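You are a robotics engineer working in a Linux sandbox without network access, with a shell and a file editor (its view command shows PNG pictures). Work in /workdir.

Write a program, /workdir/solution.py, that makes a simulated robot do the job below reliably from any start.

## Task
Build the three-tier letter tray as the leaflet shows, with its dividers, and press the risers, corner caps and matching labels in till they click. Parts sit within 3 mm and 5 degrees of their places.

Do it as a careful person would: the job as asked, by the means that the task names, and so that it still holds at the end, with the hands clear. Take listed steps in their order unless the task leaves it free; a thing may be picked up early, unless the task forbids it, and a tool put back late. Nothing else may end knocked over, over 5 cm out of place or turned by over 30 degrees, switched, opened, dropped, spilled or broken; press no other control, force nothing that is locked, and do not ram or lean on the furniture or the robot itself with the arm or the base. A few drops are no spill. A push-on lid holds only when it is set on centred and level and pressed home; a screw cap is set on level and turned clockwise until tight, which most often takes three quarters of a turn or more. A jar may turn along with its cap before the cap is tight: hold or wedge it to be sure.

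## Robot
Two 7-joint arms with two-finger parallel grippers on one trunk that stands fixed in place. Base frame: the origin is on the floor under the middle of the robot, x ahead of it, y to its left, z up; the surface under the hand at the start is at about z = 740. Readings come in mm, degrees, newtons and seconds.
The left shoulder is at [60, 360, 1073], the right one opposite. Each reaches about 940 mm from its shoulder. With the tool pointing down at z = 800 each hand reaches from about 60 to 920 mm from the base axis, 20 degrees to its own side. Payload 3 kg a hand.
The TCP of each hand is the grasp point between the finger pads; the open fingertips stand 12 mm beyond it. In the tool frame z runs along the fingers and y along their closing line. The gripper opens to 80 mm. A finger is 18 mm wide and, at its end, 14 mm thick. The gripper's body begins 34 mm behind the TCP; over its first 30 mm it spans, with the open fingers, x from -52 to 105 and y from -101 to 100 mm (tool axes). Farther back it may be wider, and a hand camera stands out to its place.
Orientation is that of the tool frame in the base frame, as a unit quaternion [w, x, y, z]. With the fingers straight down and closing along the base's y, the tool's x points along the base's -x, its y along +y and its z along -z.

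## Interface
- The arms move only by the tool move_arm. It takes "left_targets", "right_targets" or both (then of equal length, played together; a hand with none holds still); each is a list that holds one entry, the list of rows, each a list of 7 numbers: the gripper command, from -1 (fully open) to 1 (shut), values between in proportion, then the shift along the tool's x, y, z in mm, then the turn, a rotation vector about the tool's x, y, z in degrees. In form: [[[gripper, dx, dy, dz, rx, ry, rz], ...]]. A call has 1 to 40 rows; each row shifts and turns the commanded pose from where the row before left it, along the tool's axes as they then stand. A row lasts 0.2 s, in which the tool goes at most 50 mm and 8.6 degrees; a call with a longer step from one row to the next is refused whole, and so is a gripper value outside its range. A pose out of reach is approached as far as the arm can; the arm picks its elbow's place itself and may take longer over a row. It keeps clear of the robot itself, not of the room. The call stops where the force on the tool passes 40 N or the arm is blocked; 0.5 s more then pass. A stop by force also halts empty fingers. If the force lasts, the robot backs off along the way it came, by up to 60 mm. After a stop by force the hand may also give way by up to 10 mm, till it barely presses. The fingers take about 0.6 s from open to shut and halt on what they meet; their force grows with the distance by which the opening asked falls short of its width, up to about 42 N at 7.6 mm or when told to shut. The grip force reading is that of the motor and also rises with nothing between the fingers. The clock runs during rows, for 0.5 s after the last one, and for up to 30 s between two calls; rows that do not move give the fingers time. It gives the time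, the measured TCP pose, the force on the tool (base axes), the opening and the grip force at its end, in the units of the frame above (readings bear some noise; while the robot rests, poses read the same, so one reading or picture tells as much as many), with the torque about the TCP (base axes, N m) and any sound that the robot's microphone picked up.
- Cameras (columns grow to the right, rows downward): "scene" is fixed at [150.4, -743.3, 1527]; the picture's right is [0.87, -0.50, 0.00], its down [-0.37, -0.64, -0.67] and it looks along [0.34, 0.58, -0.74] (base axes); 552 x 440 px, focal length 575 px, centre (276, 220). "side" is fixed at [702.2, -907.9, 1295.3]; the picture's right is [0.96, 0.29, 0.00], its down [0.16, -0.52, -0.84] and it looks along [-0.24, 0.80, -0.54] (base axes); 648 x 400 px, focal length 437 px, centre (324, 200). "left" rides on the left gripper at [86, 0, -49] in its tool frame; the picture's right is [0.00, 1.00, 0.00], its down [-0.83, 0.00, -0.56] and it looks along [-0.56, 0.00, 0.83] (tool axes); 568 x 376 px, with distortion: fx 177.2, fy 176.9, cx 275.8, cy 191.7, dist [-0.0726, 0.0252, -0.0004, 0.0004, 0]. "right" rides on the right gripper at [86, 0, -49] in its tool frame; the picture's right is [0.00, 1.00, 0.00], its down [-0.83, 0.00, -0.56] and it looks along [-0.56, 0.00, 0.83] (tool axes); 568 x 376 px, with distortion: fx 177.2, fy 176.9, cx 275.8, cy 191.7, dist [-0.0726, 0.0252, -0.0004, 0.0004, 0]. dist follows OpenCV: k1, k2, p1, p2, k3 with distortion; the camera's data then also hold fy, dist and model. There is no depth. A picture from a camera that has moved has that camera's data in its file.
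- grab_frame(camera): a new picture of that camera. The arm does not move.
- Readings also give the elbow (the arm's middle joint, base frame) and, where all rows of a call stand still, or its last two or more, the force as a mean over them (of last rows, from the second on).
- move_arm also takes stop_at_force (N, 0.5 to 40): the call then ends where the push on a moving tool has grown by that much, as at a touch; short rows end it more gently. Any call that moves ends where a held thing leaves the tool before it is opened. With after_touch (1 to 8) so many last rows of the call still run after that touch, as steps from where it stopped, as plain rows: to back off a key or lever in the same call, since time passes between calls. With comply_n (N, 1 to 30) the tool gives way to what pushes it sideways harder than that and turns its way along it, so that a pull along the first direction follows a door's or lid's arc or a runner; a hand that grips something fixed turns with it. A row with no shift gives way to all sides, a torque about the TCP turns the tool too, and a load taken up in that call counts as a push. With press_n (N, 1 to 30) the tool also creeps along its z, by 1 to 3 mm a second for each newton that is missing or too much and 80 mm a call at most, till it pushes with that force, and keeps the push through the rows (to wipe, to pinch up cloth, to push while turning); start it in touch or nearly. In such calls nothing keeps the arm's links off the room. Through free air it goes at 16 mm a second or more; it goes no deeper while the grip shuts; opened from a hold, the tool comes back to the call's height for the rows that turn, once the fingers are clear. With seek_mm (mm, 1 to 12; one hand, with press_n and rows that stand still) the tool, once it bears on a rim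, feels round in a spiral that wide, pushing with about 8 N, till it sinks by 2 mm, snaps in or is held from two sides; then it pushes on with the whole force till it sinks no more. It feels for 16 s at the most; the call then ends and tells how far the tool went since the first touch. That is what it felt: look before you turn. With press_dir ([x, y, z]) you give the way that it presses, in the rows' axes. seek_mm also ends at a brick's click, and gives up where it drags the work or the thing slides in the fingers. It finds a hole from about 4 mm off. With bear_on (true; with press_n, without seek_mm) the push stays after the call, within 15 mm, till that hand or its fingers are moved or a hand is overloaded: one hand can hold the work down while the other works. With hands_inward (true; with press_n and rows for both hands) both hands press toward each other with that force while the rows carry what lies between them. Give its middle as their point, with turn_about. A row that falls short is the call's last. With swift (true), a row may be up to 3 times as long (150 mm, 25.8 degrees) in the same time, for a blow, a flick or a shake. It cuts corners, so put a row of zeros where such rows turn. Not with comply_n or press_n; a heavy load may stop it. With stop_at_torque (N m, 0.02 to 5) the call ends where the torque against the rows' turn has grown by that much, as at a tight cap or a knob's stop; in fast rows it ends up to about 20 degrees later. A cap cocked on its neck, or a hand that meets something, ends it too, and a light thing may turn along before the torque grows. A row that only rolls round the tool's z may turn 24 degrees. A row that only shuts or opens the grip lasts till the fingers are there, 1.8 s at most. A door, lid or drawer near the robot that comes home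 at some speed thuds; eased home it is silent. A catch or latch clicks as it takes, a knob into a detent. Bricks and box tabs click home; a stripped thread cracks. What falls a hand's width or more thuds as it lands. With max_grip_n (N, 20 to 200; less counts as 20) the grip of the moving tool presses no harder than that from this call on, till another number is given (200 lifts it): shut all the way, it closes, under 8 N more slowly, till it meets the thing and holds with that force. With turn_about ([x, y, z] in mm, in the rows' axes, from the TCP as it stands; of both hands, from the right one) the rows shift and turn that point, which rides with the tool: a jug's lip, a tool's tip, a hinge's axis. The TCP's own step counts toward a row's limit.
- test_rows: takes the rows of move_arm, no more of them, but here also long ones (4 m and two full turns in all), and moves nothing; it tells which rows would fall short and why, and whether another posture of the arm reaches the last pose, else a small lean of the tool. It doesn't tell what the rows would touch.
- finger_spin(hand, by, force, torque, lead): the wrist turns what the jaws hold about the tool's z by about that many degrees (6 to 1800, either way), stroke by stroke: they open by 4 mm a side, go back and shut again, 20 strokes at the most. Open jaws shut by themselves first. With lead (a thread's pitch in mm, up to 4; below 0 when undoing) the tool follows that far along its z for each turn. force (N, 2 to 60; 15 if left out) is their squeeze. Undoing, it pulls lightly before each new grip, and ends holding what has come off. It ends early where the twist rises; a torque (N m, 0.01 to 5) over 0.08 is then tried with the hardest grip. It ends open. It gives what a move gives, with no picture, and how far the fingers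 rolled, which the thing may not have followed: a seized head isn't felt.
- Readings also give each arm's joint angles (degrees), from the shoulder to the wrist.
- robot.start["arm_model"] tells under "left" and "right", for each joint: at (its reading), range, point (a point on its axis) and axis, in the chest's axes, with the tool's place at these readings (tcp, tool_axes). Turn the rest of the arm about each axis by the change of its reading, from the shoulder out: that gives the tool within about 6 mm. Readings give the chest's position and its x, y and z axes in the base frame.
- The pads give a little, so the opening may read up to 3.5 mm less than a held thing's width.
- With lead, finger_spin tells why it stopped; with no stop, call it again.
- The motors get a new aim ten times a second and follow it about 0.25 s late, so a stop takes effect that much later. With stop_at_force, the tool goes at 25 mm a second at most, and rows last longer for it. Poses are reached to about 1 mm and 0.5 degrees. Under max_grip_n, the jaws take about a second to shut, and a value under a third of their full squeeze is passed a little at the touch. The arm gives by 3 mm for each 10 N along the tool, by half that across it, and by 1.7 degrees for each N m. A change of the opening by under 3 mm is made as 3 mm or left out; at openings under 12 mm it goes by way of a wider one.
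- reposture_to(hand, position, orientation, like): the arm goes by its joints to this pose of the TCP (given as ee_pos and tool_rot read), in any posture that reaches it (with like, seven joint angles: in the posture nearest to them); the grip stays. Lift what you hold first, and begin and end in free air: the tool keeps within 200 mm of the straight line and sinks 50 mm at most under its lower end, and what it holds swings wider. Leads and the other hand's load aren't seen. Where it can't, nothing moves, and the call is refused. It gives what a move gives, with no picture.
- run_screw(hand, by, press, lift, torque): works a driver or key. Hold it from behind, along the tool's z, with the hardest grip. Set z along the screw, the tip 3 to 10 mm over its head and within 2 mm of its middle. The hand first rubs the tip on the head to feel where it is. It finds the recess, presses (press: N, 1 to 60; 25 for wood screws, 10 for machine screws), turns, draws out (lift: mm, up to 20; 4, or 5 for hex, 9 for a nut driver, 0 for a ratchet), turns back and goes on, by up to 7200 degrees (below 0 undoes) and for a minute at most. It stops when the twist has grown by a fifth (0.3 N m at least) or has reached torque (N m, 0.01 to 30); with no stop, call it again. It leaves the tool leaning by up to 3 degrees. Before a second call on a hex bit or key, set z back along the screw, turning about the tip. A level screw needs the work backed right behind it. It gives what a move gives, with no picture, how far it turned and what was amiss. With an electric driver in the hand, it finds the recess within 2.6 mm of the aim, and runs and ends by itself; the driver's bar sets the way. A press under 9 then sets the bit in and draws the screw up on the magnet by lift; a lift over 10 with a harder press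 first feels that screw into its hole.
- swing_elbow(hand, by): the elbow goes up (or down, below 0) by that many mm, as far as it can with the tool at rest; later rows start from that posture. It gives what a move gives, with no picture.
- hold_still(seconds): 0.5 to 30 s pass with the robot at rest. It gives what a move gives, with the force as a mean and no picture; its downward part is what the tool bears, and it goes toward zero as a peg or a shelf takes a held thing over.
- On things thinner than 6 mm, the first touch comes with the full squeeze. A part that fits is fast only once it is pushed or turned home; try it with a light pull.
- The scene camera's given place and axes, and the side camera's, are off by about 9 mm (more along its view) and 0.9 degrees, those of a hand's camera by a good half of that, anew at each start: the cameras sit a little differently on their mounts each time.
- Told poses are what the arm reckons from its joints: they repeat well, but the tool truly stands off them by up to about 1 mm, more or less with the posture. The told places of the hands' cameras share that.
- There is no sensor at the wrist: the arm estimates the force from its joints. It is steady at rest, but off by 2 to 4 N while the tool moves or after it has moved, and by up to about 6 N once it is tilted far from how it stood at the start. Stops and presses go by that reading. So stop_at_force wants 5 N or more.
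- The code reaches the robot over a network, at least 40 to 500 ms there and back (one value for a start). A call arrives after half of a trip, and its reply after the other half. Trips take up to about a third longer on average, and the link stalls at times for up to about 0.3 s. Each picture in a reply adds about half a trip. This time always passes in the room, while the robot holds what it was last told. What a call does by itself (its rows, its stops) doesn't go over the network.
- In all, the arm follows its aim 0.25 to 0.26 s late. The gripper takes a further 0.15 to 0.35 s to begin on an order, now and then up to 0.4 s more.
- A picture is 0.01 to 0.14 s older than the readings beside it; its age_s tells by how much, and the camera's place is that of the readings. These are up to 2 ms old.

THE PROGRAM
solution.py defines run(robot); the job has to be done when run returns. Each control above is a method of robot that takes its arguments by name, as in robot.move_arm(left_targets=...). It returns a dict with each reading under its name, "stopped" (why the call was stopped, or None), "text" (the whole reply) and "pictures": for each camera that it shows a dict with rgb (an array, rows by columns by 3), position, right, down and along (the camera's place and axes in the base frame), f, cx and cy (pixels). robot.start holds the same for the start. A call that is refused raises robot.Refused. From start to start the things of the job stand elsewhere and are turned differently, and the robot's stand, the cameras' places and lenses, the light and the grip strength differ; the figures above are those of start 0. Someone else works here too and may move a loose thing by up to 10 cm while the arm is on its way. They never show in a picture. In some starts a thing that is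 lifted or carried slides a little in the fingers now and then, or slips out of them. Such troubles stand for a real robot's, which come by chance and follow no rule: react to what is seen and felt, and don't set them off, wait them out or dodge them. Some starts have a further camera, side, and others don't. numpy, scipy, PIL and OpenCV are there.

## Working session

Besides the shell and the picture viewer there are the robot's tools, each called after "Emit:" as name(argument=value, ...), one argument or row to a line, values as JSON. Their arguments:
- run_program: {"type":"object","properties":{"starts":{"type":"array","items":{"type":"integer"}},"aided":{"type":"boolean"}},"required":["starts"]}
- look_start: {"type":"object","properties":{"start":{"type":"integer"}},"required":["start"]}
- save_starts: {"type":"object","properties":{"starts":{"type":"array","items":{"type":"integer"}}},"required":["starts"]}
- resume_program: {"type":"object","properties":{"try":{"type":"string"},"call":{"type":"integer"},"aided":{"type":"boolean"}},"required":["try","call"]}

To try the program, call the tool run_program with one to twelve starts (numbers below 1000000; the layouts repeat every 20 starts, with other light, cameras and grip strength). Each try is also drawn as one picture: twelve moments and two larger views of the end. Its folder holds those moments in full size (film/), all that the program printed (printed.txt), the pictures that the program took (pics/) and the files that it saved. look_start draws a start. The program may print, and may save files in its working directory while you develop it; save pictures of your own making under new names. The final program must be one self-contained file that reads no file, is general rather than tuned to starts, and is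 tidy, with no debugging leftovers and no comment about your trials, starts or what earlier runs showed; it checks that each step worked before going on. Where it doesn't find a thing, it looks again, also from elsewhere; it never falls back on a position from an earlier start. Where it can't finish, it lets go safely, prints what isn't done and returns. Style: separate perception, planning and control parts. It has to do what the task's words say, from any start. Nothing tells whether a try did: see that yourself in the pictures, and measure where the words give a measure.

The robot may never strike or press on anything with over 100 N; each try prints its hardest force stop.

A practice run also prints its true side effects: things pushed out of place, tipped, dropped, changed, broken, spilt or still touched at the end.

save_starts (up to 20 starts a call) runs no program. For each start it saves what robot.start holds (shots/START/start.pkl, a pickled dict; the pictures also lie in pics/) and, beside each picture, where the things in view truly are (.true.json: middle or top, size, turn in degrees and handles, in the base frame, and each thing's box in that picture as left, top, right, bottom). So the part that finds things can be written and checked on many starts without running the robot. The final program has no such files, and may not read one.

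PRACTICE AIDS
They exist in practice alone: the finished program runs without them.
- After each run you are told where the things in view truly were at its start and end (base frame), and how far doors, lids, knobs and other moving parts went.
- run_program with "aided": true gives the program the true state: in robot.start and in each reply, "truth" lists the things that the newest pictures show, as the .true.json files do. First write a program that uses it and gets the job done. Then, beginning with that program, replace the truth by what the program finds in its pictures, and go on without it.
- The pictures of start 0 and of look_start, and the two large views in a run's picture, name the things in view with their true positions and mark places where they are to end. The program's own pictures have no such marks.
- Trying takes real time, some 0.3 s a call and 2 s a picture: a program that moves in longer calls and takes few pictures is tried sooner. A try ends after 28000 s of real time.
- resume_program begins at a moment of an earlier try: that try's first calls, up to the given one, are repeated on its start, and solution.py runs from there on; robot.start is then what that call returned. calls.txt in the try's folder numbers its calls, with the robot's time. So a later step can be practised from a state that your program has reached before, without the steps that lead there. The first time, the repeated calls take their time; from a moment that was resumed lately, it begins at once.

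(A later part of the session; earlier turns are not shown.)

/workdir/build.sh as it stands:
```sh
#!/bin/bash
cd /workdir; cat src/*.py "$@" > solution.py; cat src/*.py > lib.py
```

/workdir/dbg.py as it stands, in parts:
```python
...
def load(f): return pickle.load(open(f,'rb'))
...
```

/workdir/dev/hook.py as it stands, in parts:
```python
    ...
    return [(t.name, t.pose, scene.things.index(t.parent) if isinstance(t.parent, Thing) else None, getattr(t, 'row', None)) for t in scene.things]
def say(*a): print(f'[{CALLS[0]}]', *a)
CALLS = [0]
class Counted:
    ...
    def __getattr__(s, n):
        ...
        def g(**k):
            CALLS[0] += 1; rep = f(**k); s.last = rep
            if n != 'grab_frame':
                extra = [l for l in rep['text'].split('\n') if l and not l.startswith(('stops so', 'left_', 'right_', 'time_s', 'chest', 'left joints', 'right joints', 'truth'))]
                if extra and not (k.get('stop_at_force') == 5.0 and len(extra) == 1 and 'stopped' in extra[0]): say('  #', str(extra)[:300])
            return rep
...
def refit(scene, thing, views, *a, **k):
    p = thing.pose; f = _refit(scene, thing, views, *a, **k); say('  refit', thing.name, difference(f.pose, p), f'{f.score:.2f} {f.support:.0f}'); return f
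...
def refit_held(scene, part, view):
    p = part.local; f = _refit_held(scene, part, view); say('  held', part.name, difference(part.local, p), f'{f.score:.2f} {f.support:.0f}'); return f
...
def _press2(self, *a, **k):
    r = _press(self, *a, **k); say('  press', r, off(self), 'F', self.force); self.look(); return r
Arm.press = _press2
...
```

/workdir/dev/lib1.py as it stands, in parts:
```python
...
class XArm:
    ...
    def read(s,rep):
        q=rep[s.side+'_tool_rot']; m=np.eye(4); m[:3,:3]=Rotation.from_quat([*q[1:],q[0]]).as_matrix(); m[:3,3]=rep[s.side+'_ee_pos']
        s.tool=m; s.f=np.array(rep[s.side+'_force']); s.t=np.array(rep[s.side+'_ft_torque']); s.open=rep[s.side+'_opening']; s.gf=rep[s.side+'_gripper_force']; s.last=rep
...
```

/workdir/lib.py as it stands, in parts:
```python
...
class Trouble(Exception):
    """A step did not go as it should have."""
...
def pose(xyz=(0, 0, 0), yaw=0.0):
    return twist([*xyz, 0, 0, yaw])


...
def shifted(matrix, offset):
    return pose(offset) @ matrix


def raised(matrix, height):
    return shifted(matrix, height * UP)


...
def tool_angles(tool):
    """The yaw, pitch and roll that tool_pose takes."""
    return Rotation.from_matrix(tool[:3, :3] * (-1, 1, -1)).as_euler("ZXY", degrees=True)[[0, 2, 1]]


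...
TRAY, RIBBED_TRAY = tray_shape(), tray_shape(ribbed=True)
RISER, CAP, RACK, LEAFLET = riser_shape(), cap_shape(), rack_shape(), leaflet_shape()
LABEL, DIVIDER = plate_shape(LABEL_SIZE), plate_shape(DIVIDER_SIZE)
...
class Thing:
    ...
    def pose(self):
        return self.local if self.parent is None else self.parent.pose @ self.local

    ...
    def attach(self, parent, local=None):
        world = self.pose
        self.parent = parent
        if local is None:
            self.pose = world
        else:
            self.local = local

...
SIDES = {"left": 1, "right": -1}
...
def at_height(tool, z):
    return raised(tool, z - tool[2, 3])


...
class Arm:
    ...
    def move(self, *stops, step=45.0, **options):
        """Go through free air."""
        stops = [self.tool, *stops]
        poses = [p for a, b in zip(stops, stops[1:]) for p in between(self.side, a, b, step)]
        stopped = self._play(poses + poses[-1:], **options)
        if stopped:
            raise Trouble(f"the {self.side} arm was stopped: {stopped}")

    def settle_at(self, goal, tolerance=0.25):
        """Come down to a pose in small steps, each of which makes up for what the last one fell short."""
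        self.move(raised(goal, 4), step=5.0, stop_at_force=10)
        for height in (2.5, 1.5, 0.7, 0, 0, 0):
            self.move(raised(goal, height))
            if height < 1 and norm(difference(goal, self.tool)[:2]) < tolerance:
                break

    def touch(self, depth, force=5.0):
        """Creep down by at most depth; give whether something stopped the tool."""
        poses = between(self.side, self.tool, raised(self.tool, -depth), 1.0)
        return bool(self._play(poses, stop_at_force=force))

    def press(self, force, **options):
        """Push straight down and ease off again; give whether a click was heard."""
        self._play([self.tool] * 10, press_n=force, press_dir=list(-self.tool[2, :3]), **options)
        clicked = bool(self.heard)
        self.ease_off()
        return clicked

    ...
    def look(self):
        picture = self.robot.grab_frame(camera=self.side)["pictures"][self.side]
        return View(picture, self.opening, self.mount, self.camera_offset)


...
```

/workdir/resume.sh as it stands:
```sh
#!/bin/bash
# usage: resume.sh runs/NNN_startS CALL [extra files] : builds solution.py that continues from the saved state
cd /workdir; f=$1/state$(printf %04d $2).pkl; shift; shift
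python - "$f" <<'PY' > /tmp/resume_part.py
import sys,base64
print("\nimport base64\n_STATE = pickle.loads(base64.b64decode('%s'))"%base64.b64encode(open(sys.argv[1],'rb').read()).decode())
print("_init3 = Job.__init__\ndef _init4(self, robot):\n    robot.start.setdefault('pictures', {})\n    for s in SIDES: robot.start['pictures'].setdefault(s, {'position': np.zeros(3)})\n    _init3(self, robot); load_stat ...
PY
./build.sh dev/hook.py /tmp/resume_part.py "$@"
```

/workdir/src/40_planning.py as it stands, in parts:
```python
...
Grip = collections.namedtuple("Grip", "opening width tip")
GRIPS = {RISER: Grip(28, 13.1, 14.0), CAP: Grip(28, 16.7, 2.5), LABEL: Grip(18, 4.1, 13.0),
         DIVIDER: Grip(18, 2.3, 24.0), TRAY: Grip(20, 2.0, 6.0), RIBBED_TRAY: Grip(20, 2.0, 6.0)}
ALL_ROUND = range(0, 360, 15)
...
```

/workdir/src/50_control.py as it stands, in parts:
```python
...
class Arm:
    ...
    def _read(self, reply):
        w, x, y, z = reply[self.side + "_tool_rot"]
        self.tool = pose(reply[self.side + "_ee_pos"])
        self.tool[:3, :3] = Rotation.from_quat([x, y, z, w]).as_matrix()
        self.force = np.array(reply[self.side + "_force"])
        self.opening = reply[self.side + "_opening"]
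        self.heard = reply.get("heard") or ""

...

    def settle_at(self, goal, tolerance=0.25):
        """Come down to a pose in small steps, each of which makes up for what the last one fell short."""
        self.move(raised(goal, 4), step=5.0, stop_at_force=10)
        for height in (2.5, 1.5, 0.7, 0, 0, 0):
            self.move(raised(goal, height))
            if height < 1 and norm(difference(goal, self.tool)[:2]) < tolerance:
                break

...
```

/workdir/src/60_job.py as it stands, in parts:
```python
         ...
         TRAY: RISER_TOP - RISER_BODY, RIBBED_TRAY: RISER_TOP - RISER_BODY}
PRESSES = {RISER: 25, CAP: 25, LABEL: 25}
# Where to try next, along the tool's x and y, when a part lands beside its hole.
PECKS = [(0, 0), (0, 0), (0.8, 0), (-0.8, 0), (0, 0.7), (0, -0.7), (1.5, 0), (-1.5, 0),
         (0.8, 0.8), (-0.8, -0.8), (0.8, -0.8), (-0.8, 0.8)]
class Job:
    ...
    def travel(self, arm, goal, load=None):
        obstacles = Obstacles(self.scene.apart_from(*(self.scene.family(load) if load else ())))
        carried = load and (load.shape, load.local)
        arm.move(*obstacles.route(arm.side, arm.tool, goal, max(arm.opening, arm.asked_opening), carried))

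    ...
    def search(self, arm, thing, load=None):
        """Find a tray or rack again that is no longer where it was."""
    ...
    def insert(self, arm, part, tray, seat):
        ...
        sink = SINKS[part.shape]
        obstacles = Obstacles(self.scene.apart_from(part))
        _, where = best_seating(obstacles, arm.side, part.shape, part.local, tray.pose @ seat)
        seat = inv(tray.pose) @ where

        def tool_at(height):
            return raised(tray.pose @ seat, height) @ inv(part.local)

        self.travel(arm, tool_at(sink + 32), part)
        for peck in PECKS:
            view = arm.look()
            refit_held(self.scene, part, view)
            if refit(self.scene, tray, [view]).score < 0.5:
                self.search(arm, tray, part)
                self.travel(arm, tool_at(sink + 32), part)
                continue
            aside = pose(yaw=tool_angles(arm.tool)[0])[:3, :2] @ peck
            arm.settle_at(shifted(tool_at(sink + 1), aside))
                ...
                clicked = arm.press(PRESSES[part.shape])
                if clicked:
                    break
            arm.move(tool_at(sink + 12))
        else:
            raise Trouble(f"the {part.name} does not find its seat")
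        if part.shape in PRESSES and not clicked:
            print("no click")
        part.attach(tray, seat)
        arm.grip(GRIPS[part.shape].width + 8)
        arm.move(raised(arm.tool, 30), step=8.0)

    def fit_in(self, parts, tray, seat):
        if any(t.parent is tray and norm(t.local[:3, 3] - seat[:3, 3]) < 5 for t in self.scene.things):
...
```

Emit:
run_program(
  starts=[0,2,3],
  aided=true,
)

```text
start 0: the program ran to its end; ended at 385 s after 174 calls; force stops 0; side effects: tray mid is still touched; picture: runs/015_start0/film.png
truly, at the start (base frame, mm): teal letter tray middle [540.0, -30.0, 756.0], turned -90.0 degrees; orange letter tray middle [617.0, 400.0, 755.0], turned 33.0 degrees; cream letter tray middle [451.0, -414.0, 755.0], turned -173.0 degrees; tray divider middle [578.0, 177.0, 765.0], turned 0.0 degrees; tray divider middle [578.0, -237.0, 765.0], turned 0.0 degrees; aluminium riser middle [375.0, 123.0, 777.0], turned -90.0 degrees; aluminium riser middle [375.0, -183.0, 777.0], turned -90.0 degrees; aluminium riser middle [425.0, 123.0, 777.0], turned -90.0 degrees; aluminium riser middle [425.0, -183.0, 777.0], turned -90.0 degrees; teal label tab middle [372.0, 177.0, 760.0], turned 0.0 degrees; aluminium riser middle [475.0, 123.0, 777.0], turned -90.0 degrees; aluminium riser middle [475.0, -183.0, 777.0], turned -90.0 degrees; aluminium riser middle [525.0, 123.0, 777.0], turned -90.0 degrees; aluminium riser middle [525.0, -183.0, 777.0], turned -90.0 degrees; orange label tab middle [372.0, -237.0, 760.0], turned 0.0 degrees; corner cap middle [575.0, 123.0, 756.0], turned -90.0 degrees
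truly, at the end (base frame, mm): teal letter tray middle [539.0, -30.0, 756.0], turned -90.0 degrees; orange letter tray middle [348.0, 579.0, 1055.0], turned 90.0 degrees; cream letter tray middle [451.0, -414.0, 755.0], turned -173.0 degrees; tray divider middle [578.0, 177.0, 765.0], turned 0.0 degrees; tray divider middle [578.0, -237.0, 765.0], turned 0.0 degrees; aluminium riser middle [375.0, 123.0, 777.0], turned -90.0 degrees; aluminium riser middle [446.0, -117.0, 795.0], turned -179.0 degrees; aluminium riser middle [425.0, 123.0, 777.0], turned -90.0 degrees; aluminium riser middle [425.0, -183.0, 777.0], turned -90.0 degrees; teal label tab middle [428.0, -29.0, 762.0], turned -90.0 degrees; aluminium riser middle [446.0, 59.0, 795.0], turned -105.0 degrees; aluminium riser middle [475.0, -183.0, 777.0], turned -90.0 degrees; aluminium riser middle [642.0, 58.0, 795.0], turned -75.0 degrees; aluminium riser middle [642.0, -118.0, 795.0], turned 90.0 degrees; orange label tab middle [372.0, -237.0, 760.0], turned 0.0 degrees; corner cap middle [575.0, 123.0, 756.0], turned -90.0 degrees
-0.15 -1.34] F [-2.7  0.6  7.4]
[60]   refit rack [ 0.67  0.64  0.29  0.04 -0.11  0.01] 0.81 679
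[68] TOOK riser [475.2  123.01 754.  ] left [-165.   -0.    0.] open 13.0 cpu 20
[70]   held riser [-1.06 -0.16 -0.15 -0.05 -0.56  0.  ] 0.94 129
[70]   refit teal tray [ 0.64  1.45 -0.23 -0.18  0.   -0.15] 0.91 379
[75]   touch [-0.16  0.04  9.64] -> [ 0.35 -0.21  6.24] F [ 0.2  0.8 -1.3] [180.   1.   0.] True
[76]   # ['heard: snap']
[77]   press True [-1.06  0.24 -0.76] F [0.4 3.  7.9]
[83]   refit rack [ 0.66 -0.11 -0.73  0.04  0.08  0.05] 0.84 805
[90] TOOK riser [ 374.92 -183.09  754.  ] right [150.  -0.   0.] open 13.0 cpu 24
[92]   held riser [-0.92  0.3  -0.11 -0.57 -0.72  0.  ] 0.87 139
[92]   refit teal tray [ 0.35 -1.82 -0.51 -0.12 -0.09 -0.21] 0.81 321
[98]   touch [0.11 0.08 9.21] -> [-0.09  0.43  6.21] F [-0.5 -1.7 -0.9] [60.  0. -1.] True
[99]   # ['heard: snap']
[100]   press True [-0.18 -0.51 -0.69] F [-1.5 -2.8  5.2]
[106]   refit rack [-1.68  0.14  0.97  0.03 -0.2   0.03] 0.79 376
[115] TOOK riser [525.87 123.64 754.  ] left [-0. -0. -0.] open 13.0 cpu 31
[117]   held riser [-1.51 -0.06  0.24  0.32 -0.32  0.  ] 0.83 118
[117]   refit teal tray [ 0.25  0.96  0.07 -0.1  -0.1   0.15] 0.94 234
[125]   touch [-0.22  0.32  9.47] -> [ 0.45 -0.26  0.67] F [-0.1  1.4  0.1] [15. -0.  0.] True
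[126]   # ['heard: snap']
[127]   press True [ 1.75 -0.56 -0.52] F [-2.4  1.9 12. ]
[133]   refit rack [-0.08 -0.09 -0.74 -0.04 -0.16 -0.02] 0.88 769
[141] TOOK riser [ 525.56 -183.24  754.  ] right [150.  -0.   0.] open 13.0 cpu 37
[143]   held riser [-1.18 -0.    0.66 -0.35 -0.45 -0.  ] 0.76 120
[143]   refit teal tray [-1.69  1.54 -0.7  -0.16 -0.05 -1.27] 0.88 195
[151]   touch [-0.01  0.59  8.64] -> [-0.38  0.25  0.34] F [-0.5 -1.3  1.4] [-31.   1.   0.] True
[152]   # ['heard: snap']
[153]   press True [ 0.57  1.05 -1.36] F [-0.1 -1.5 10.5]
[159]   refit orange tray [-0.24  0.17  0.44 -0.15 -0.01  0.05] 0.90 338
[165] TOOK orange tray [614.38 405.4  740.  ] left [-56.  -0.  -0.] open 2.9 cpu 38
[167]   held orange tray [ 0.36  0.05 -0.32 -0.02  0.16 -0.18] 0.75 151
[167]   refit teal tray [-7.52  9.49 -0.   -0.   -0.   -3.15] 0.18 5
[173]   refit teal tray [ 4.65 -3.72  0.37  0.04  0.03 -0.32] 0.12 101
[173]   refit teal tray [-1.7   4.8   0.04  0.01 -0.03  4.65] 0.15 102
[173]   refit teal tray [-3.56 10.51  0.76 -0.08  0.01  1.9 ] 0.13 141
[173]   refit teal tray [-7.25 -8.63 -1.35  0.04 -0.05  1.03] 0.19 192
not finished: the teal tray is not to be found

start 2: the program ran to its end; ended at 350 s after 167 calls; force stops 0; side effects: tray mid is still touched; picture: runs/015_start2/film.png
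truly, at the start (base frame, mm): teal letter tray middle [490.0, 70.0, 756.0], turned -90.0 degrees; orange letter tray middle [507.0, 461.0, 755.0], turned -162.0 degrees; cream letter tray middle [503.0, -370.0, 755.0], turned 7.0 degrees; tray divider middle [534.0, 269.0, 765.0], turned -4.0 degrees; tray divider middle [528.0, -137.0, 765.0], turned 0.0 degrees; aluminium riser middle [327.0, 229.0, 777.0], turned -94.0 degrees; aluminium riser middle [325.0, -83.0, 777.0], turned -90.0 degrees; aluminium riser middle [377.0, 225.0, 777.0], turned -94.0 degrees; aluminium riser middle [375.0, -83.0, 777.0], turned -90.0 degrees; teal label tab middle [328.0, 283.0, 760.0], turned -4.0 degrees; aluminium riser middle [427.0, 222.0, 777.0], turned -94.0 degrees; aluminium riser middle [425.0, -83.0, 777.0], turned -90.0 degrees; aluminium riser middle [477.0, 218.0, 777.0], turned -94.0 degrees; aluminium riser middle [475.0, -83.0, 777.0], turned -90.0 degrees; orange label tab middle [322.0, -137.0, 760.0], turned 0.0 degrees; corner cap middle [527.0, 215.0, 756.0], turned -94.0 degrees
truly, at the end (base frame, mm): teal letter tray middle [484.0, 77.0, 756.0], turned -94.0 degrees; orange letter tray middle [337.0, 580.0, 1056.0], turned -90.0 degrees; cream letter tray middle [503.0, -370.0, 755.0], turned 7.0 degrees; tray divider middle [534.0, 269.0, 765.0], turned -4.0 degrees; tray divider middle [528.0, -137.0, 765.0], turned 0.0 degrees; aluminium riser middle [327.0, 229.0, 777.0], turned -94.0 degrees; aluminium riser middle [386.0, -5.0, 795.0], turned 177.0 degrees; aluminium riser middle [377.0, 225.0, 777.0], turned -94.0 degrees; aluminium riser middle [375.0, -83.0, 777.0], turned -90.0 degrees; teal label tab middle [374.0, 84.0, 762.0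], turned -94.0 degrees; aluminium riser middle [592.0, 159.0, 795.0], turned 75.0 degrees; aluminium riser middle [425.0, -83.0, 777.0], turned -90.0 degrees; aluminium riser middle [397.0, 171.0, 795.0], turned 176.0 degrees; aluminium riser middle [581.0, -17.0, 795.0], turned -153.0 degrees; orange label tab middle [322.0, -137.0, 760.0], turned 0.0 degrees; corner cap middle [527.0, 215.0, 756.0], turned -94.0 degrees
 True [ 0.7  -0.25 -1.64] F [ 1.5 -1.5  7.9]
[57]   refit rack [-0.13 -0.59  0.   -0.14 -0.12  0.01] 0.77 950
[64] TOOK riser [477.21 218.4  754.  ] left [26.  0.  0.] open 13.3 cpu 21
[66]   held riser [-0.66 -0.12 -0.25 -0.23 -0.29 -0.  ] 0.94 125
[66]   refit teal tray [-0.94  0.18  0.07  0.08  0.04 -0.24] 0.82 311
[74]   touch [ 0.11 -0.23  9.05] -> [0.17 0.08 0.55] F [0.3 2.3 1.5] [-60.   0.   1.] True
[75]   # ['heard: snap']
[76]   press True [ 0.03  0.29 -1.15] F [-0.7  1.5  5. ]
[82]   refit rack [0.71 0.36 0.1  0.02 0.01 0.12] 0.82 759
[88] TOOK riser [325.77 -82.79 754.  ] right [150.   0.   0.] open 13.3 cpu 26
[90]   held riser [-0.46  0.04  0.17 -0.35 -0.56 -0.  ] 0.92 121
[90]   refit teal tray [ 0.78 -0.46 -0.17 -0.09 -0.08 -0.12] 0.79 298
[95]   touch [-0.04  0.14  9.93] -> [-0.07  0.    0.73] F [-0.6 -0.4  1.5] [60.  1. -0.] True
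[96]   # ['heard: snap']
[97]   press True [ 0.06 -0.48 -0.57] F [-1.4 -2.6  5.4]
[103]   refit rack [-0.39  0.29 -0.05  0.02  0.12  0.04] 0.81 970
[110] TOOK riser [427.21 221.28 754.  ] left [26.  0. -0.] open 13.3 cpu 31
[112]   held riser [-1.08  0.38  0.51 -0.35 -0.22 -0.  ] 0.86 116
[112]   refit teal tray [-0.54  0.61 -0.01  0.03  0.04  0.19] 0.83 240
[120]   touch [-0.62 -0.19  8.98] -> [-0.86 -0.33  6.68] F [-0.5  0.1  0.9] [-165.    0.   -0.] True
[121]   # ['heard: snap']
[122]   press True [-0.19  0.77 -1.72] F [-1.4  1.1  6.6]
[128]   refit rack [ 1.2  -0.37  1.04 -0.24 -0.26 -0.08] 0.90 791
[134] TOOK riser [476.42 -82.76 754.  ] right [150.  -0.  -0.] open 13.3 cpu 39
[136]   held riser [-1.   -0.19 -0.61  0.34 -0.03  0.  ] 0.88 112
[136]   refit teal tray [-3.93  6.86  0.03 -0.03 -0.   -4.24] 0.60 310
[144]   touch [-0.54 -0.41  9.01] -> [ 0.28 -0.65  1.61] F [1.4 0.  1.3] [86.  0.  0.] True
[145]   # ['heard: snap']
[146]   press True [ 0.68 -1.08  0.52] F [ 0.5 -1.1  9.9]
[152]   refit orange tray [-0.15  0.55 -0.39 -0.07  0.07 -0.1 ] 0.87 392
[158] TOOK orange tray [508.48 455.59 740.  ] left [-72.   0.  -0.] open 2.7 cpu 40
[160]   held orange tray [-0.03 -0.22 -1.34  0.19 -1.13 -0.16] 0.73 124
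[160]   refit teal tray [-11.74  -9.32  -0.25   0.02   0.02  -2.34] 0.17 18
[166]   refit teal tray [-7.65  6.63 -0.56  0.05  0.07 -2.38] 0.13 84
[166]   refit teal tray [ 5.56 11.08 -1.    0.07 -0.   -1.48] 0.23 170
[166]   refit teal tray [ 2.85  8.69 -1.28  0.03 -0.09 -2.79] 0.17 148
[166]   refit teal tray [-5.94 10.52  0.12 -0.04  0.    2.29] 0.21 148
not finished: the teal tray is not to be found

start 3: the program ran to its end; ended at 351 s after 194 calls; force stops 0; side effects: tray mid is still touched; picture: runs/015_start3/film.png
truly, at the start (base frame, mm): teal letter tray middle [527.0, -24.0, 756.0], turned -93.0 degrees; orange letter tray middle [647.0, 389.0, 755.0], turned -72.0 degrees; cream letter tray middle [476.0, -473.0, 755.0], turned 113.0 degrees; tray divider middle [589.0, 171.0, 765.0], turned 0.0 degrees; tray divider middle [582.0, -226.0, 765.0], turned 0.0 degrees; aluminium riser middle [386.0, 119.0, 777.0], turned -90.0 degrees; aluminium riser middle [380.0, -172.0, 777.0], turned -90.0 degrees; aluminium riser middle [436.0, 118.0, 777.0], turned -90.0 degrees; aluminium riser middle [430.0, -172.0, 777.0], turned -90.0 degrees; teal label tab middle [383.0, 173.0, 760.0], turned 0.0 degrees; aluminium riser middle [486.0, 118.0, 777.0], turned -90.0 degrees; aluminium riser middle [480.0, -172.0, 777.0], turned -90.0 degrees; aluminium riser middle [536.0, 117.0, 777.0], turned -90.0 degrees; aluminium riser middle [530.0, -172.0, 777.0], turned -90.0 degrees; orange label tab middle [376.0, -226.0, 760.0], turned 0.0 degrees; corner cap middle [552.0, 211.0, 749.0], turned 59.0 degrees
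truly, at the end (base frame, mm): teal letter tray middle [526.0, -23.0, 756.0], turned -94.0 degrees; orange letter tray middle [337.0, 420.0, 1059.0], turned -90.0 degrees; cream letter tray middle [476.0, -473.0, 755.0], turned 113.0 degrees; tray divider middle [589.0, 171.0, 765.0], turned 0.0 degrees; tray divider middle [582.0, -226.0, 765.0], turned 0.0 degrees; aluminium riser middle [440.0, 72.0, 795.0], turned -79.0 degrees; aluminium riser middle [428.0, -104.0, 795.0], turned 176.0 degrees; aluminium riser middle [436.0, 118.0, 777.0], turned -90.0 degrees; aluminium riser middle [430.0, -172.0, 777.0], turned -90.0 degrees; teal label tab middle [416.0, -15.0, 762.0], turned -94.0 degrees; aluminium riser middle [486.0, 118.0, 777.0], turned -90.0 degrees; aluminium riser middle [480.0, -172.0, 777.0], turned -90.0 degrees; aluminium riser middle [635.0, 58.0, 795.0], turned -33.0 degrees; aluminium riser middle [623.0, -117.0, 795.0], turned -79.0 degrees; orange label tab middle [376.0, -226.0, 760.0], turned 0.0 degrees; corner cap middle [552.0, 211.0, 749.0], turned 59.0 degrees
F [-1.2  1.8  6.9]
[87]   refit rack [ 0.71  0.31 -0.19  0.04  0.08  0.  ] 0.81 756
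[94] TOOK riser [ 379.41 -171.93  754.  ] right [150.   0.   0.] open 13.3 cpu 26
[96]   held riser [ 0.11  0.14  0.18 -0.38 -0.78 -0.  ] 0.93 160
[96]   refit teal tray [ 0.27 -0.45 -0.33 -0.14 -0.09  0.08] 0.83 328
[104]   touch [-0.75  0.17  8.72] -> [-0.02  0.17  0.72] F [ 1.4 -0.7 -0.4] [57.  1. -0.] True
[105]   # ['heard: snap']
[106]   press True [ 0.06  0.56 -0.68] F [-1.4 -1.4  6.7]
[112]   refit rack [-0.92 -0.03  0.13 -0.06 -0.1   0.03] 0.83 1035
[118] TOOK riser [536.34 117.2  754.  ] left [-31.  -0.  -0.] open 13.3 cpu 35
[120]   held riser [-0.73 -0.05 -0.02  0.44 -0.33 -0.  ] 0.87 116
[120]   refit teal tray [-1.45 -0.38 -0.07 -0.08 -0.1  -0.15] 0.87 209
[128]   touch [0.7  0.26 9.42] -> [ 0.53 -0.32  0.72] F [ 0.6 -1.2  1. ] [26.  1. -0.] True
[129]   # ['heard: snap']
[130]   press True [ 1.73 -0.74 -0.67] F [-2.6  1.7 12.1]
[136]   refit rack [-0.47 -0.36  0.   -0.12 -0.16  0.05] 0.85 936
[143] TOOK riser [ 530.12 -171.91  754.  ] right [30. -0.  0.] open 13.3 cpu 41
[145]   held riser [-0.94 -0.04  0.43  0.17 -0.32 -0.  ] 0.80 134
[145]   refit teal tray [ 0.61  1.75 -0.67 -0.08  0.07 -0.53] 0.87 284
[150]   touch [-0.16  0.16  9.47] -> [ 0.4  -0.04  0.27] F [-1.2 -0.5 -0.9] [41.  0.  0.] True
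[151]   # ['heard: snap']
[152]   press True [ 0.93 -0.43 -1.12] F [-4.1 -0.9 11.2]
[158]   refit orange tray [-0.26 -0.53 -0.1   0.02 -0.03 -0.04] 0.86 390
[166] TOOK orange tray [651.74 390.21 740.  ] left [18.  0.  0.] open 3.0 cpu 43
[168]   held orange tray [ 0.29  0.01  1.83 -0.91  0.45 -0.19] 0.81 150
[168]   refit teal tray [ 0.28 -0.04  0.    0.    0.   -0.07] 0.57 4
[175]   touch [-0.22 -0.21 12.32] -> [-0.98  0.04  7.21] F [ 0.6 -0.6 -1.5] [-4. -1. -1.] True
[177]   held orange tray [-0.01  0.03  0.1  -0.03  0.06 -0.03] 0.77 142
[177]   refit teal tray [ 0.73 -4.6   0.01 -0.    0.    2.35] 0.88 9
[185]   touch [ 0.12  0.33 11.28] -> [-0.69  0.2  10.12] F [-0.3  0.4 -0.7] [-2. -0. -1.] True
[187]   held orange tray [ 0.03  0.02 -0.03 -0.04  0.05  0.  ] 0.78 145
[187]   refit teal tray [-8.04  2.83 -0.12 -0.05  0.01 -1.39] 0.27 47
[193]   refit teal tray [-0.48  0.78 -1.41 -0.09 -0.01 -0.24] 0.22 160
[193]   refit teal tray [-4.77  0.59  0.03 -0.06 -0.03 -2.7 ] 0.16 162
[193]   refit teal tray [-0.24  1.05 -0.7   0.02  0.03 -0.78] 0.14 117
[193]   refit teal tray [ 0.28  2.63 -1.13 -0.07  0.02  0.16] 0.19 131
not finished: the teal tray is not to be found
```

```bash
cd /workdir && python - <<'EOF'
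p='src/60_job.py'; s=open(p).read()
a=s.index("        self.travel(arm, tool_at(sink + 32), part)\n        for peck"); b=s.index("        part.attach(tray, seat)")
s=s[:a]+'''        def hover(height):
            inward = (part.pose[:3, 3] - arm.tool[:3, 3]) @ arm.tool[:3, 1]
            tool = tool_at(height)
            return tool @ pose((0, 30 * np.sign(inward), 0)) if part.name.endswith("tray") else tool

        self.travel(arm, hover(sink + 32), part)
        for peck in PECKS:
            view = arm.look()
            refit_held(self.scene, part, view)
            if refit(self.scene, tray, [view]).score < 0.5:
                self.search(arm, tray, part)
                self.travel(arm, hover(sink + 32), part)
                continue
            aside = pose(yaw=tool_angles(arm.tool)[0])[:3, :2] @ peck
            arm.move(tool_at(sink + 12))
            arm.settle_at(shifted(tool_at(sink + 1), aside))
            arm.touch(sink + 5 if part.shape is not DIVIDER else sink + 3)
            height = (part.pose - tray.pose @ seat)[2, 3]
            if height < sink - 0.9:
                for force in PRESSES[part.shape]:
                    clicked = arm.press(force)
                    if clicked:
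                        break
                if clicked or (part.shape not in (RISER, CAP, LABEL) and (part.pose - tray.pose @ seat)[2, 3] < 2):
                    break
            arm.move(tool_at(sink + 12), hover(sink + 12))
        else:
            raise Trouble(f"the {part.name} does not find its seat")
'''+s[b:]
s=s.replace("PRESSES = {RISER: 25, CAP: 25, LABEL: 25}","PRESSES = {RISER: (12, 16, 20, 25), CAP: (8, 12, 16, 20, 25), LABEL: (7, 10, 13, 17, 25), TRAY: (7,), RIBBED_TRAY: (7,), DIVIDER: (7,)}")
s=s.replace("        arm.move(raised(arm.tool, 30), step=8.0)\n","        arm.move(raised(arm.tool, 30), step=8.0)\n        refit(self.scene, tray, [arm.look()])\n")
open(p,'w').write(s)
p='src/40_planning.py'; s=open(p).read()
s=s.replace("Grip(20, 2.0, 6.0)","Grip(20, 2.8, 6.0)")
open(p,'w').write(s)
p='dev/hook.py'; s=open(p).read()
s=s.replace("def say(*a): print(f'[{CALLS[0]}]', *a)","def say(*a): print(f'[{CALLS[0]}]', *a, file=open('log.txt', 'a'))")
s=s.replace("say('  press', r,","say('  press', a, r,")
open(p,'w').write(s)
EOF
ls runs/015_start0/state* | tr '\n' ' '; ./resume.sh runs/015_start0 156; python -c "import solution"
```

```text
runs/015_start0/state0034.pkl runs/015_start0/state0057.pkl runs/015_start0/state0080.pkl runs/015_start0/state0103.pkl runs/015_start0/state0130.pkl runs/015_start0/state0156.pkl 
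```

Emit:
resume_program(
  try="015_start0",
  call=156,
  aided=true,
)

```text
start 0: the program crashed; ended at 585 s after 132 calls; force stops 0; side effects: riser is still touched; picture: runs/016_start0/film.png
truly, at the start (base frame, mm): teal letter tray middle [540.0, -30.0, 756.0], turned -90.0 degrees; orange letter tray middle [617.0, 400.0, 755.0], turned 33.0 degrees; cream letter tray middle [451.0, -414.0, 755.0], turned -173.0 degrees; tray divider middle [578.0, 177.0, 765.0], turned 0.0 degrees; tray divider middle [578.0, -237.0, 765.0], turned 0.0 degrees; aluminium riser middle [375.0, 123.0, 777.0], turned -90.0 degrees; aluminium riser middle [375.0, -183.0, 777.0], turned -90.0 degrees; aluminium riser middle [425.0, 123.0, 777.0], turned -90.0 degrees; aluminium riser middle [425.0, -183.0, 777.0], turned -90.0 degrees; teal label tab middle [372.0, 177.0, 760.0], turned 0.0 degrees; aluminium riser middle [475.0, 123.0, 777.0], turned -90.0 degrees; aluminium riser middle [475.0, -183.0, 777.0], turned -90.0 degrees; aluminium riser middle [525.0, 123.0, 777.0], turned -90.0 degrees; aluminium riser middle [525.0, -183.0, 777.0], turned -90.0 degrees; orange label tab middle [372.0, -237.0, 760.0], turned 0.0 degrees; corner cap middle [575.0, 123.0, 756.0], turned -90.0 degrees
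truly, at the end (base frame, mm): teal letter tray middle [539.0, -30.0, 756.0], turned -90.0 degrees; orange letter tray middle [539.0, -30.0, 829.0], turned -90.0 degrees; cream letter tray middle [451.0, -414.0, 755.0], turned -173.0 degrees; tray divider middle [578.0, 177.0, 765.0], turned 0.0 degrees; tray divider middle [578.0, -237.0, 765.0], turned 0.0 degrees; aluminium riser middle [447.0, 59.0, 867.0], turned 180.0 degrees; aluminium riser middle [446.0, -117.0, 795.0], turned -179.0 degrees; aluminium riser middle [425.0, 123.0, 777.0], turned -90.0 degrees; aluminium riser middle [445.0, -117.0, 867.0], turned -136.0 degrees; teal label tab middle [429.0, -29.0, 762.0], turned -90.0 degrees; aluminium riser middle [446.0, 59.0, 795.0], turned -105.0 degrees; aluminium riser middle [632.0, 41.0, 944.0], turned 7.0 degrees; aluminium riser middle [642.0, 58.0, 795.0], turned -75.0 degrees; aluminium riser middle [642.0, -118.0, 795.0], turned 90.0 degrees; orange label tab middle [428.0, -29.0, 834.0], turned 90.0 degrees; corner cap middle [575.0, 123.0, 756.0], turned -90.0 degrees
not finished: the right arm was stopped: out of reach
Traceback (most recent call last):
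  File "solution.py", line 1405, in run
    job.park(arm)
    ~~~~~~~~^^^^^
  File "solution.py", line 1235, in park
    arm.move(at_height(arm.tool, max(1040, arm.tool[2, 3])), rest)
    ~~~~~~~~^^^^^^^^^^^^^^^^^^^^^^^^^^^^^^^^^^^^^^^^^^^^^^^^^^^^^^
  File "solution.py", line 1174, in move
    raise Trouble(f"the {self.side} arm was stopped: {stopped}")
<run_path>.Trouble: the right arm was stopped: out of reach
```

```bash
cd /workdir; cut -c1-150 runs/016*/log.txt | head -150
```

```text
[159]   refit orange tray [-0.16 -0.14  0.53 -0.08 -0.03  0.06] 0.90 341
[166] TOOK orange tray [614.38 405.4  740.  ] left [-56.  -0.  -1.] open 2.9 cpu 1
[168]   held orange tray [ 0.4  -0.03  0.33  0.54  0.11 -0.19] 0.72 126
[168]   refit teal tray [-0.9  -0.74 -0.    0.01 -0.01  1.32] 0.93 62
[177]   touch [ 0.15 -0.65 12.12] -> [ 0.38 -0.05  6.64] F [ 0.3  2.1 -0.5] [180.  -0.   0.] True
[179]   press (7,) False [-0.05 -0.46  0.12] F [-0.4  1.3  3.6]
[183]   refit teal tray [ 1.12  0.17  0.1   0.12 -0.36 -0.01] 0.89 329
[186]   refit rack [-0.95  0.29  0.37  0.16 -0.18 -0.04] 0.93 627
[194] TOOK orange label [ 372.49 -237.34  746.  ] right [-0. -0. -0.] open 4.1 cpu 3
[196]   held orange label [-0.34  0.35  0.66 -0.78  0.41 -0.02] 0.86 121
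[196]   refit orange tray [-1.66 -1.56 -0.6  -0.07 -0.01 -0.05] 0.89 298
[205]   touch [ 0.33 -0.37  8.84] -> [ 0.33 -0.07  6.14] F [-0.6 -1.   0.5] [90. -1. -1.] True
[207]   press (7,) False [0.03 0.43 0.34] F [ 0.3 -1.4  0.9]
[210]   press (10,) False [0.8  0.47 0.24] F [ 0.6 -1.7  2.7]
[212]   # ['heard: snap']
[213]   press (13,) True [ 0.69  0.58 -1.16] F [-0.9 -2.3  4.3]
[217]   refit orange tray [-0.28 -0.08 -0.87 -0.06 -0.14  0.06] 0.74 375
[220]   refit rack [ 0.71 -0.03  1.15  0.01 -0.28  0.03] 0.90 609
[226] TOOK riser [374.21 123.74 754.  ] left [-0. -0. -0.] open 13.0 cpu 6
[228]   held riser [-0.41 -0.14  0.14  0.28 -0.1  -0.  ] 0.88 132
[228]   refit orange tray [ 0.17  1.86 -0.03  0.05 -0.04 -0.05] 0.87 304
[237]   touch [0.48 0.25 9.06] -> [0.18 0.24 0.16] F [ 1.8 -0.6  1.7] [-90.   0.   0.] True
[239]   press (12,) False [0.42 0.18 0.06] F [ 1.6 -0.3  3.3]
[241]   # ['heard: snap']
[242]   press (16,) True [ 0.65  0.52 -1.34] F [2.7 0.6 4.5]
[246]   refit orange tray [ 0.78 -0.26 -0.48  0.03 -0.21 -0.01] 0.81 472
[249]   refit rack [ 0.13  0.13  0.06  0.03 -0.17  0.06] 0.88 712
[258] TOOK riser [ 424.56 -183.01  754.  ] right [30. -0. -0.] open 13.0 cpu 9
[260]   held riser [-0.32  0.13  0.31 -0.04  0.07 -0.  ] 0.79 124
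[260]   refit orange tray [-1.1  -1.2  -0.55 -0.07 -0.1  -0.1 ] 0.89 486
[269]   touch [0.28 0.19 8.79] -> [ 0.65 -0.02 -0.21] F [-0.3 -1.9  1.8] [-16.  -0.  -0.] True
[271]   press (12,) False [ 0.88  0.81 -0.31] F [-1.1 -1.6  1.4]
[273]   # ['heard: snap']
[274]   press (16,) True [ 0.85  0.55 -1.61] F [-1.4 -2.6  1.4]
[278]   refit orange tray [ 0.45 -0.1  -0.73 -0.05 -0.16 -0.2 ] 0.86 555
[280]   refit rack [ 0.18 -0.59 -0.03  0.11 -0.1  -0.04] 0.84 917
[286] TOOK riser [ 474.67 -182.93  754.  ] right [75.  0.  0.] open 13.0 cpu 12
[287]   # ['right hand out of reach, approached as far as the arm can: row 17 (row 17: joint 1 at its end (1 is at the shoulder); short by 18.0 mm and
[288]   # ['right hand out of reach, approached as far as the arm can: row 1 (row 1: joint 1 at its end (1 is at the shoulder); short by 8.0 mm and 0.
```

```bash
cd /workdir; tail -2 runs/016*/log.txt | cut -c1-700; python - <<'EOF'
import pickle,numpy as np
s=pickle.load(open('shots/0/start.pkl','rb'))
print([k for k in s])
for side in ('left','right'):
    m=s['arm_model'][side]
    print(side,{k:v for k,v in m.items() if k!='joints'})
    for j in m['joints']: print('  ',j)
EOF
grep -n "test_rows" -r dev/*.py | head -5
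```

```text
[287]   # ['right hand out of reach, approached as far as the arm can: row 17 (row 17: joint 1 at its end (1 is at the shoulder); short by 18.0 mm and 7.0 degrees)']
[288]   # ['right hand out of reach, approached as far as the arm can: row 1 (row 1: joint 1 at its end (1 is at the shoulder); short by 8.0 mm and 0.0 degrees)']
['stopped', 'text', 'time_s', 'left_ee_pos', 'left_tool_rot', 'left_force', 'left_ft_torque', 'left_opening', 'left_gripper_force', 'left_joint angles', 'left_elbow', 'right_ee_pos', 'right_tool_rot', 'right_force', 'right_ft_torque', 'right_opening', 'right_gripper_force', 'right_joint angles', 'right_elbow', 'chest position', 'chest axes', 'pictures', 'arm_model']
left {'at': [20.33, 8.41, 5.75, 118.39, -1.18, 53.26, 26.71], 'range': [[-164.0, 164.0], [-99.0, 99.0], [-164.0, 164.0], [6.0, 174.0], [-164.0, 164.0], [-33.0, 179.0], [-209.0, 119.0]], 'point': [[60.0, 360.0, 0.0], [60.0, 360.0, 0.0], [103.4, 343.9, 312.6], [176.6, 308.0, 300.6], [496.4, 149.2, 136.9], [496.4, 149.2, 136.9], [575.1, 109.8, 29.9]], 'axis': [[0.0, 0.0, -1.0], [0.3475, 0.9377, 0.0], [-0.1372, 0.0508, -0.9892], [0.4386, 0.8986, -0.0147], [-0.7161, 0.3593, 0.5984], [0.4497, 0.8932, 0.0019], [-0.0006, -0.0018, 1.0]], 'slides': [False, False, False, False, False, False, False], 'tcp': [575.2, 110.0, -70.1], 'tool_axes': [[-1.0, 0.0003, -0.0006], [0.0003, 1.0, 0.0018], [0.0006, 0.0018, -1.0]]}
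dev/e2.py:33:    print(robot.test_rows(left_targets=[[[-1,0,0,0,0,0,170]]]))Traceback (most recent call last):
  File "<stdin>", line 7, in <module>
KeyError: 'joints'
```

View /workdir/runs/016_start0/film.png

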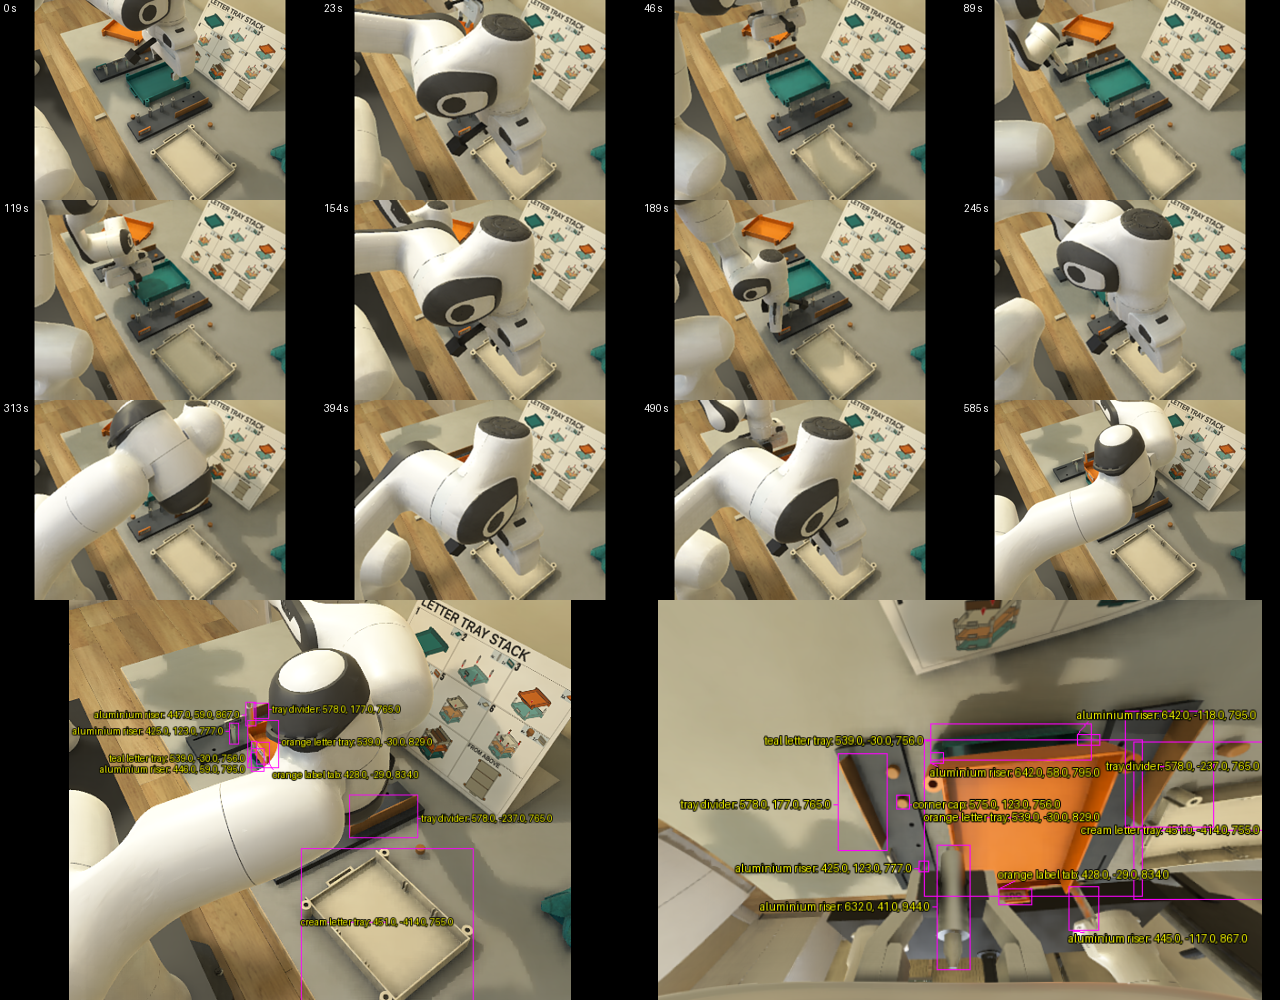

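```bash
cd /workdir && python - <<'EOF'
import pickle
s=pickle.load(open('shots/0/start.pkl','rb'))
print(s['arm_model']['right'])
for n in (1,5,9,13,17): 
    s=pickle.load(open(f'shots/{n}/start.pkl','rb')); print(s['chest position'],s['chest axes'],s['left_joint angles'],s['right_joint angles'])
p='dev/hook.py'; s=open(p).read()
s=s.replace("                extra = [l for","                print(CALLS[0], n, *[np.round(np.r_[rep[h + '_ee_pos'], rep[h + '_joint angles']]).astype(int).tolist() for h in SIDES if h + '_ee_pos' in rep], file=open('joints.txt', 'a'))\n                extra = [l for")
open(p,'w').write(s)
EOF
```

```text
{'at': [7.59, -29.72, 4.36, 147.87, 2.44, 61.81, 10.21], 'range': [[-164.0, 164.0], [-99.0, 99.0], [-164.0, 164.0], [6.0, 174.0], [-164.0, 164.0], [-33.0, 179.0], [-209.0, 119.0]], 'point': [[60.0, -360.0, 0.0], [60.0, -360.0, 0.0], [-95.3, -380.7, 274.4], [-25.3, -365.0, 315.2], [345.4, -294.6, 206.4], [345.4, -294.6, 206.4], [432.0, -279.0, 99.4]], 'axis': [[0.0, 0.0, 1.0], [-0.1321, 0.9912, 0.0], [-0.4915, -0.0655, 0.8684], [-0.1971, 0.9797, -0.0377], [0.8673, 0.1563, -0.4725], [-0.1775, 0.9841, -0.0002], [-0.0002, -0.0002, -1.0]], 'slides': [False, False, False, False, False, False, False], 'tcp': [432.0, -279.0, -0.6], 'tool_axes': [[-1.0, -0.0003, 0.0002], [-0.0003, 1.0, -0.0002], [-0.0002, -0.0002, -1.0]]}
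[0.1, -0.0, 1073.1] [[1.0, 0.0004, 0.0], [-0.0004, 1.0, 0.0], [0.0, 0.0, 1.0]] [20.9, -3.2, 6.3, 125.6, 0.4, 57.6, 27.0] [1.8, -3.3, 1.4, 123.4, 0.1, 60.0, 3.1]
[0.0, 0.0, 1072.9] [[1.0, 0.0004, 0.0], [-0.0004, 1.0, 0.0], [0.0, 0.0, 1.0]] [12.0, 11.3, 5.4, 101.3, -1.2, 67.4, 17.7] [2.3, -14.9, 4.6, 149.6, 1.7, 45.2, 5.5]
[-0.1, 0.1, 1073.2] [[1.0, 0.0004, 0.0], [-0.0004, 1.0, 0.0], [0.0, 0.0, 1.0]] [20.3, -2.2, 5.3, 123.0, 0.2, 59.2, 25.6] [2.3, -35.3, 4.5, 153.1, 3.1, 62.2, 4.3]
[-0.0, 0.2, 1073.0] [[1.0, 0.0, 0.0], [0.0, 1.0, 0.0], [0.0, 0.0, 1.0]] [14.3, -1.9, 7.0, 133.9, 0.3, 48.0, 21.1] [-3.0, -9.1, -0.8, 126.6, -0.1, 62.5, -3.6]
[-0.1, 0.0, 1072.9] [[1.0, 0.0004, 0.0], [-0.0004, 1.0, 0.0], [0.0, 0.0, 1.0]] [14.5, 20.7, 6.2, 97.8, -2.5, 61.5, 21.6] [3.5, -20.5, 4.7, 141.5, 1.9, 59.0, 6.9]
```

```bash
cd /workdir && python - <<'EOF'
p='src/50_control.py'; s=open(p).read()
s=s.replace('''    def settle_at(''','''    def reposture(self, goal, like):
        x, y, z, w = Rotation.from_matrix(goal[:3, :3]).as_quat()
        self._read(self.robot.reposture_to(hand=self.side, position=goal[:3, 3].tolist(), orientation=[w, x, y, z], like=like))

    def settle_at(''')
open(p,'w').write(s)
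p='src/60_job.py'; s=open(p).read()
s=s.replace('''            arm.move(at_height(arm.tool, max(1040, arm.tool[2, 3])), rest)
''','''            arm.move(at_height(arm.tool, max(1040, arm.tool[2, 3])), rest)
            arm.reposture(rest, [-27, -45, 0, 158, 0, 65, -27])
''')
s=s.replace("RISER: (12, 16, 20, 25), CAP: (8, 12, 16, 20, 25), LABEL: (7, 10, 13, 17, 25)","RISER: (20, 25), CAP: (8, 12, 16, 20, 25), LABEL: (11, 14, 17, 25)")
open(p,'w').write(s)
EOF
ls runs/016_start0/state* | tr '\n' ' '; ./resume.sh runs/016_start0 183; python -c "import solution"; head -3 runs/016_start0/calls.txt; tail -2 runs/016_start0/calls.txt
```

```text
runs/016_start0/state0156.pkl runs/016_start0/state0183.pkl runs/016_start0/state0217.pkl runs/016_start0/state0246.pkl runs/016_start0/state0278.pkl 1 3.4 s move_arm
2 5.9 s move_arm
3 8.2 s move_arm
287 583.4 s move_arm
288 584.6 s move_arm
```

Emit:
resume_program(
  try="016_start0",
  call=183,
  aided=true,
)

```text
start 0: the program crashed; ended at 588 s after 107 calls; force stops 0; side effects: none; picture: runs/017_start0/film.png
truly, at the start (base frame, mm): teal letter tray middle [540.0, -30.0, 756.0], turned -90.0 degrees; orange letter tray middle [617.0, 400.0, 755.0], turned 33.0 degrees; cream letter tray middle [451.0, -414.0, 755.0], turned -173.0 degrees; tray divider middle [578.0, 177.0, 765.0], turned 0.0 degrees; tray divider middle [578.0, -237.0, 765.0], turned 0.0 degrees; aluminium riser middle [375.0, 123.0, 777.0], turned -90.0 degrees; aluminium riser middle [375.0, -183.0, 777.0], turned -90.0 degrees; aluminium riser middle [425.0, 123.0, 777.0], turned -90.0 degrees; aluminium riser middle [425.0, -183.0, 777.0], turned -90.0 degrees; teal label tab middle [372.0, 177.0, 760.0],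 turned 0.0 degrees; aluminium riser middle [475.0, 123.0, 777.0], turned -90.0 degrees; aluminium riser middle [475.0, -183.0, 777.0], turned -90.0 degrees; aluminium riser middle [525.0, 123.0, 777.0], turned -90.0 degrees; aluminium riser middle [525.0, -183.0, 777.0], turned -90.0 degrees; orange label tab middle [372.0, -237.0, 760.0], turned 0.0 degrees; corner cap middle [575.0, 123.0, 756.0], turned -90.0 degrees
truly, at the end (base frame, mm): teal letter tray middle [538.0, -28.0, 756.0], turned -91.0 degrees; orange letter tray middle [539.0, -28.0, 829.0], turned -91.0 degrees; cream letter tray middle [451.0, -414.0, 755.0], turned -173.0 degrees; tray divider middle [578.0, 177.0, 765.0], turned 0.0 degrees; tray divider middle [578.0, -237.0, 765.0], turned 0.0 degrees; aluminium riser middle [448.0, 62.0, 867.0], turned 179.0 degrees; aluminium riser middle [443.0, -114.0, 795.0], turned 180.0 degrees; aluminium riser middle [425.0, 123.0, 777.0], turned -90.0 degrees; aluminium riser middle [444.0, -114.0, 867.0], turned -138.0 degrees; teal label tab middle [428.0, -25.0, 762.0], turned -91.0 degrees; aluminium riser middle [447.0, 62.0, 795.0], turned -106.0 degrees; aluminium riser middle [644.0, 58.0, 867.0], turned -17.0 degrees; aluminium riser middle [643.0, 58.0, 795.0], turned -76.0 degrees; aluminium riser middle [639.0, -118.0, 795.0], turned 89.0 degrees; orange label tab middle [428.0, -25.0, 834.0], turned 89.0 degrees; corner cap middle [575.0, 123.0, 756.0], turned -90.0 degrees
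Traceback (most recent call last):
  File "solution.py", line 1406, in run
    job.build()
    ~~~~~~~~~^^
  File "solution.py", line 1396, in build
    self.fit_in(self.loose("cap" if colour == "cream" else "riser"), tray, pose((*corner, TRAY_HEIGHT)))
    ~~~~~~~~~~~^^^^^^^^^^^^^^^^^^^^^^^^^^^^^^^^^^^^^^^^^^^^^^^^^^^^^^^^^^^^^^^^^^^^^^^^^^^^^^^^^^^^^^^^^
  File "solution.py", line 1486, in _fit_in2
    save_state(self); return _fit_in(self, *a, **k)
                             ~~~~~~~^^^^^^^^^^^^^^^
  File "solution.py", line 1381, in fit_in
    raise Trouble(f"no way to take a {parts[0].name}")
                                      ~~~~~^^^
IndexError: list index out of range
```

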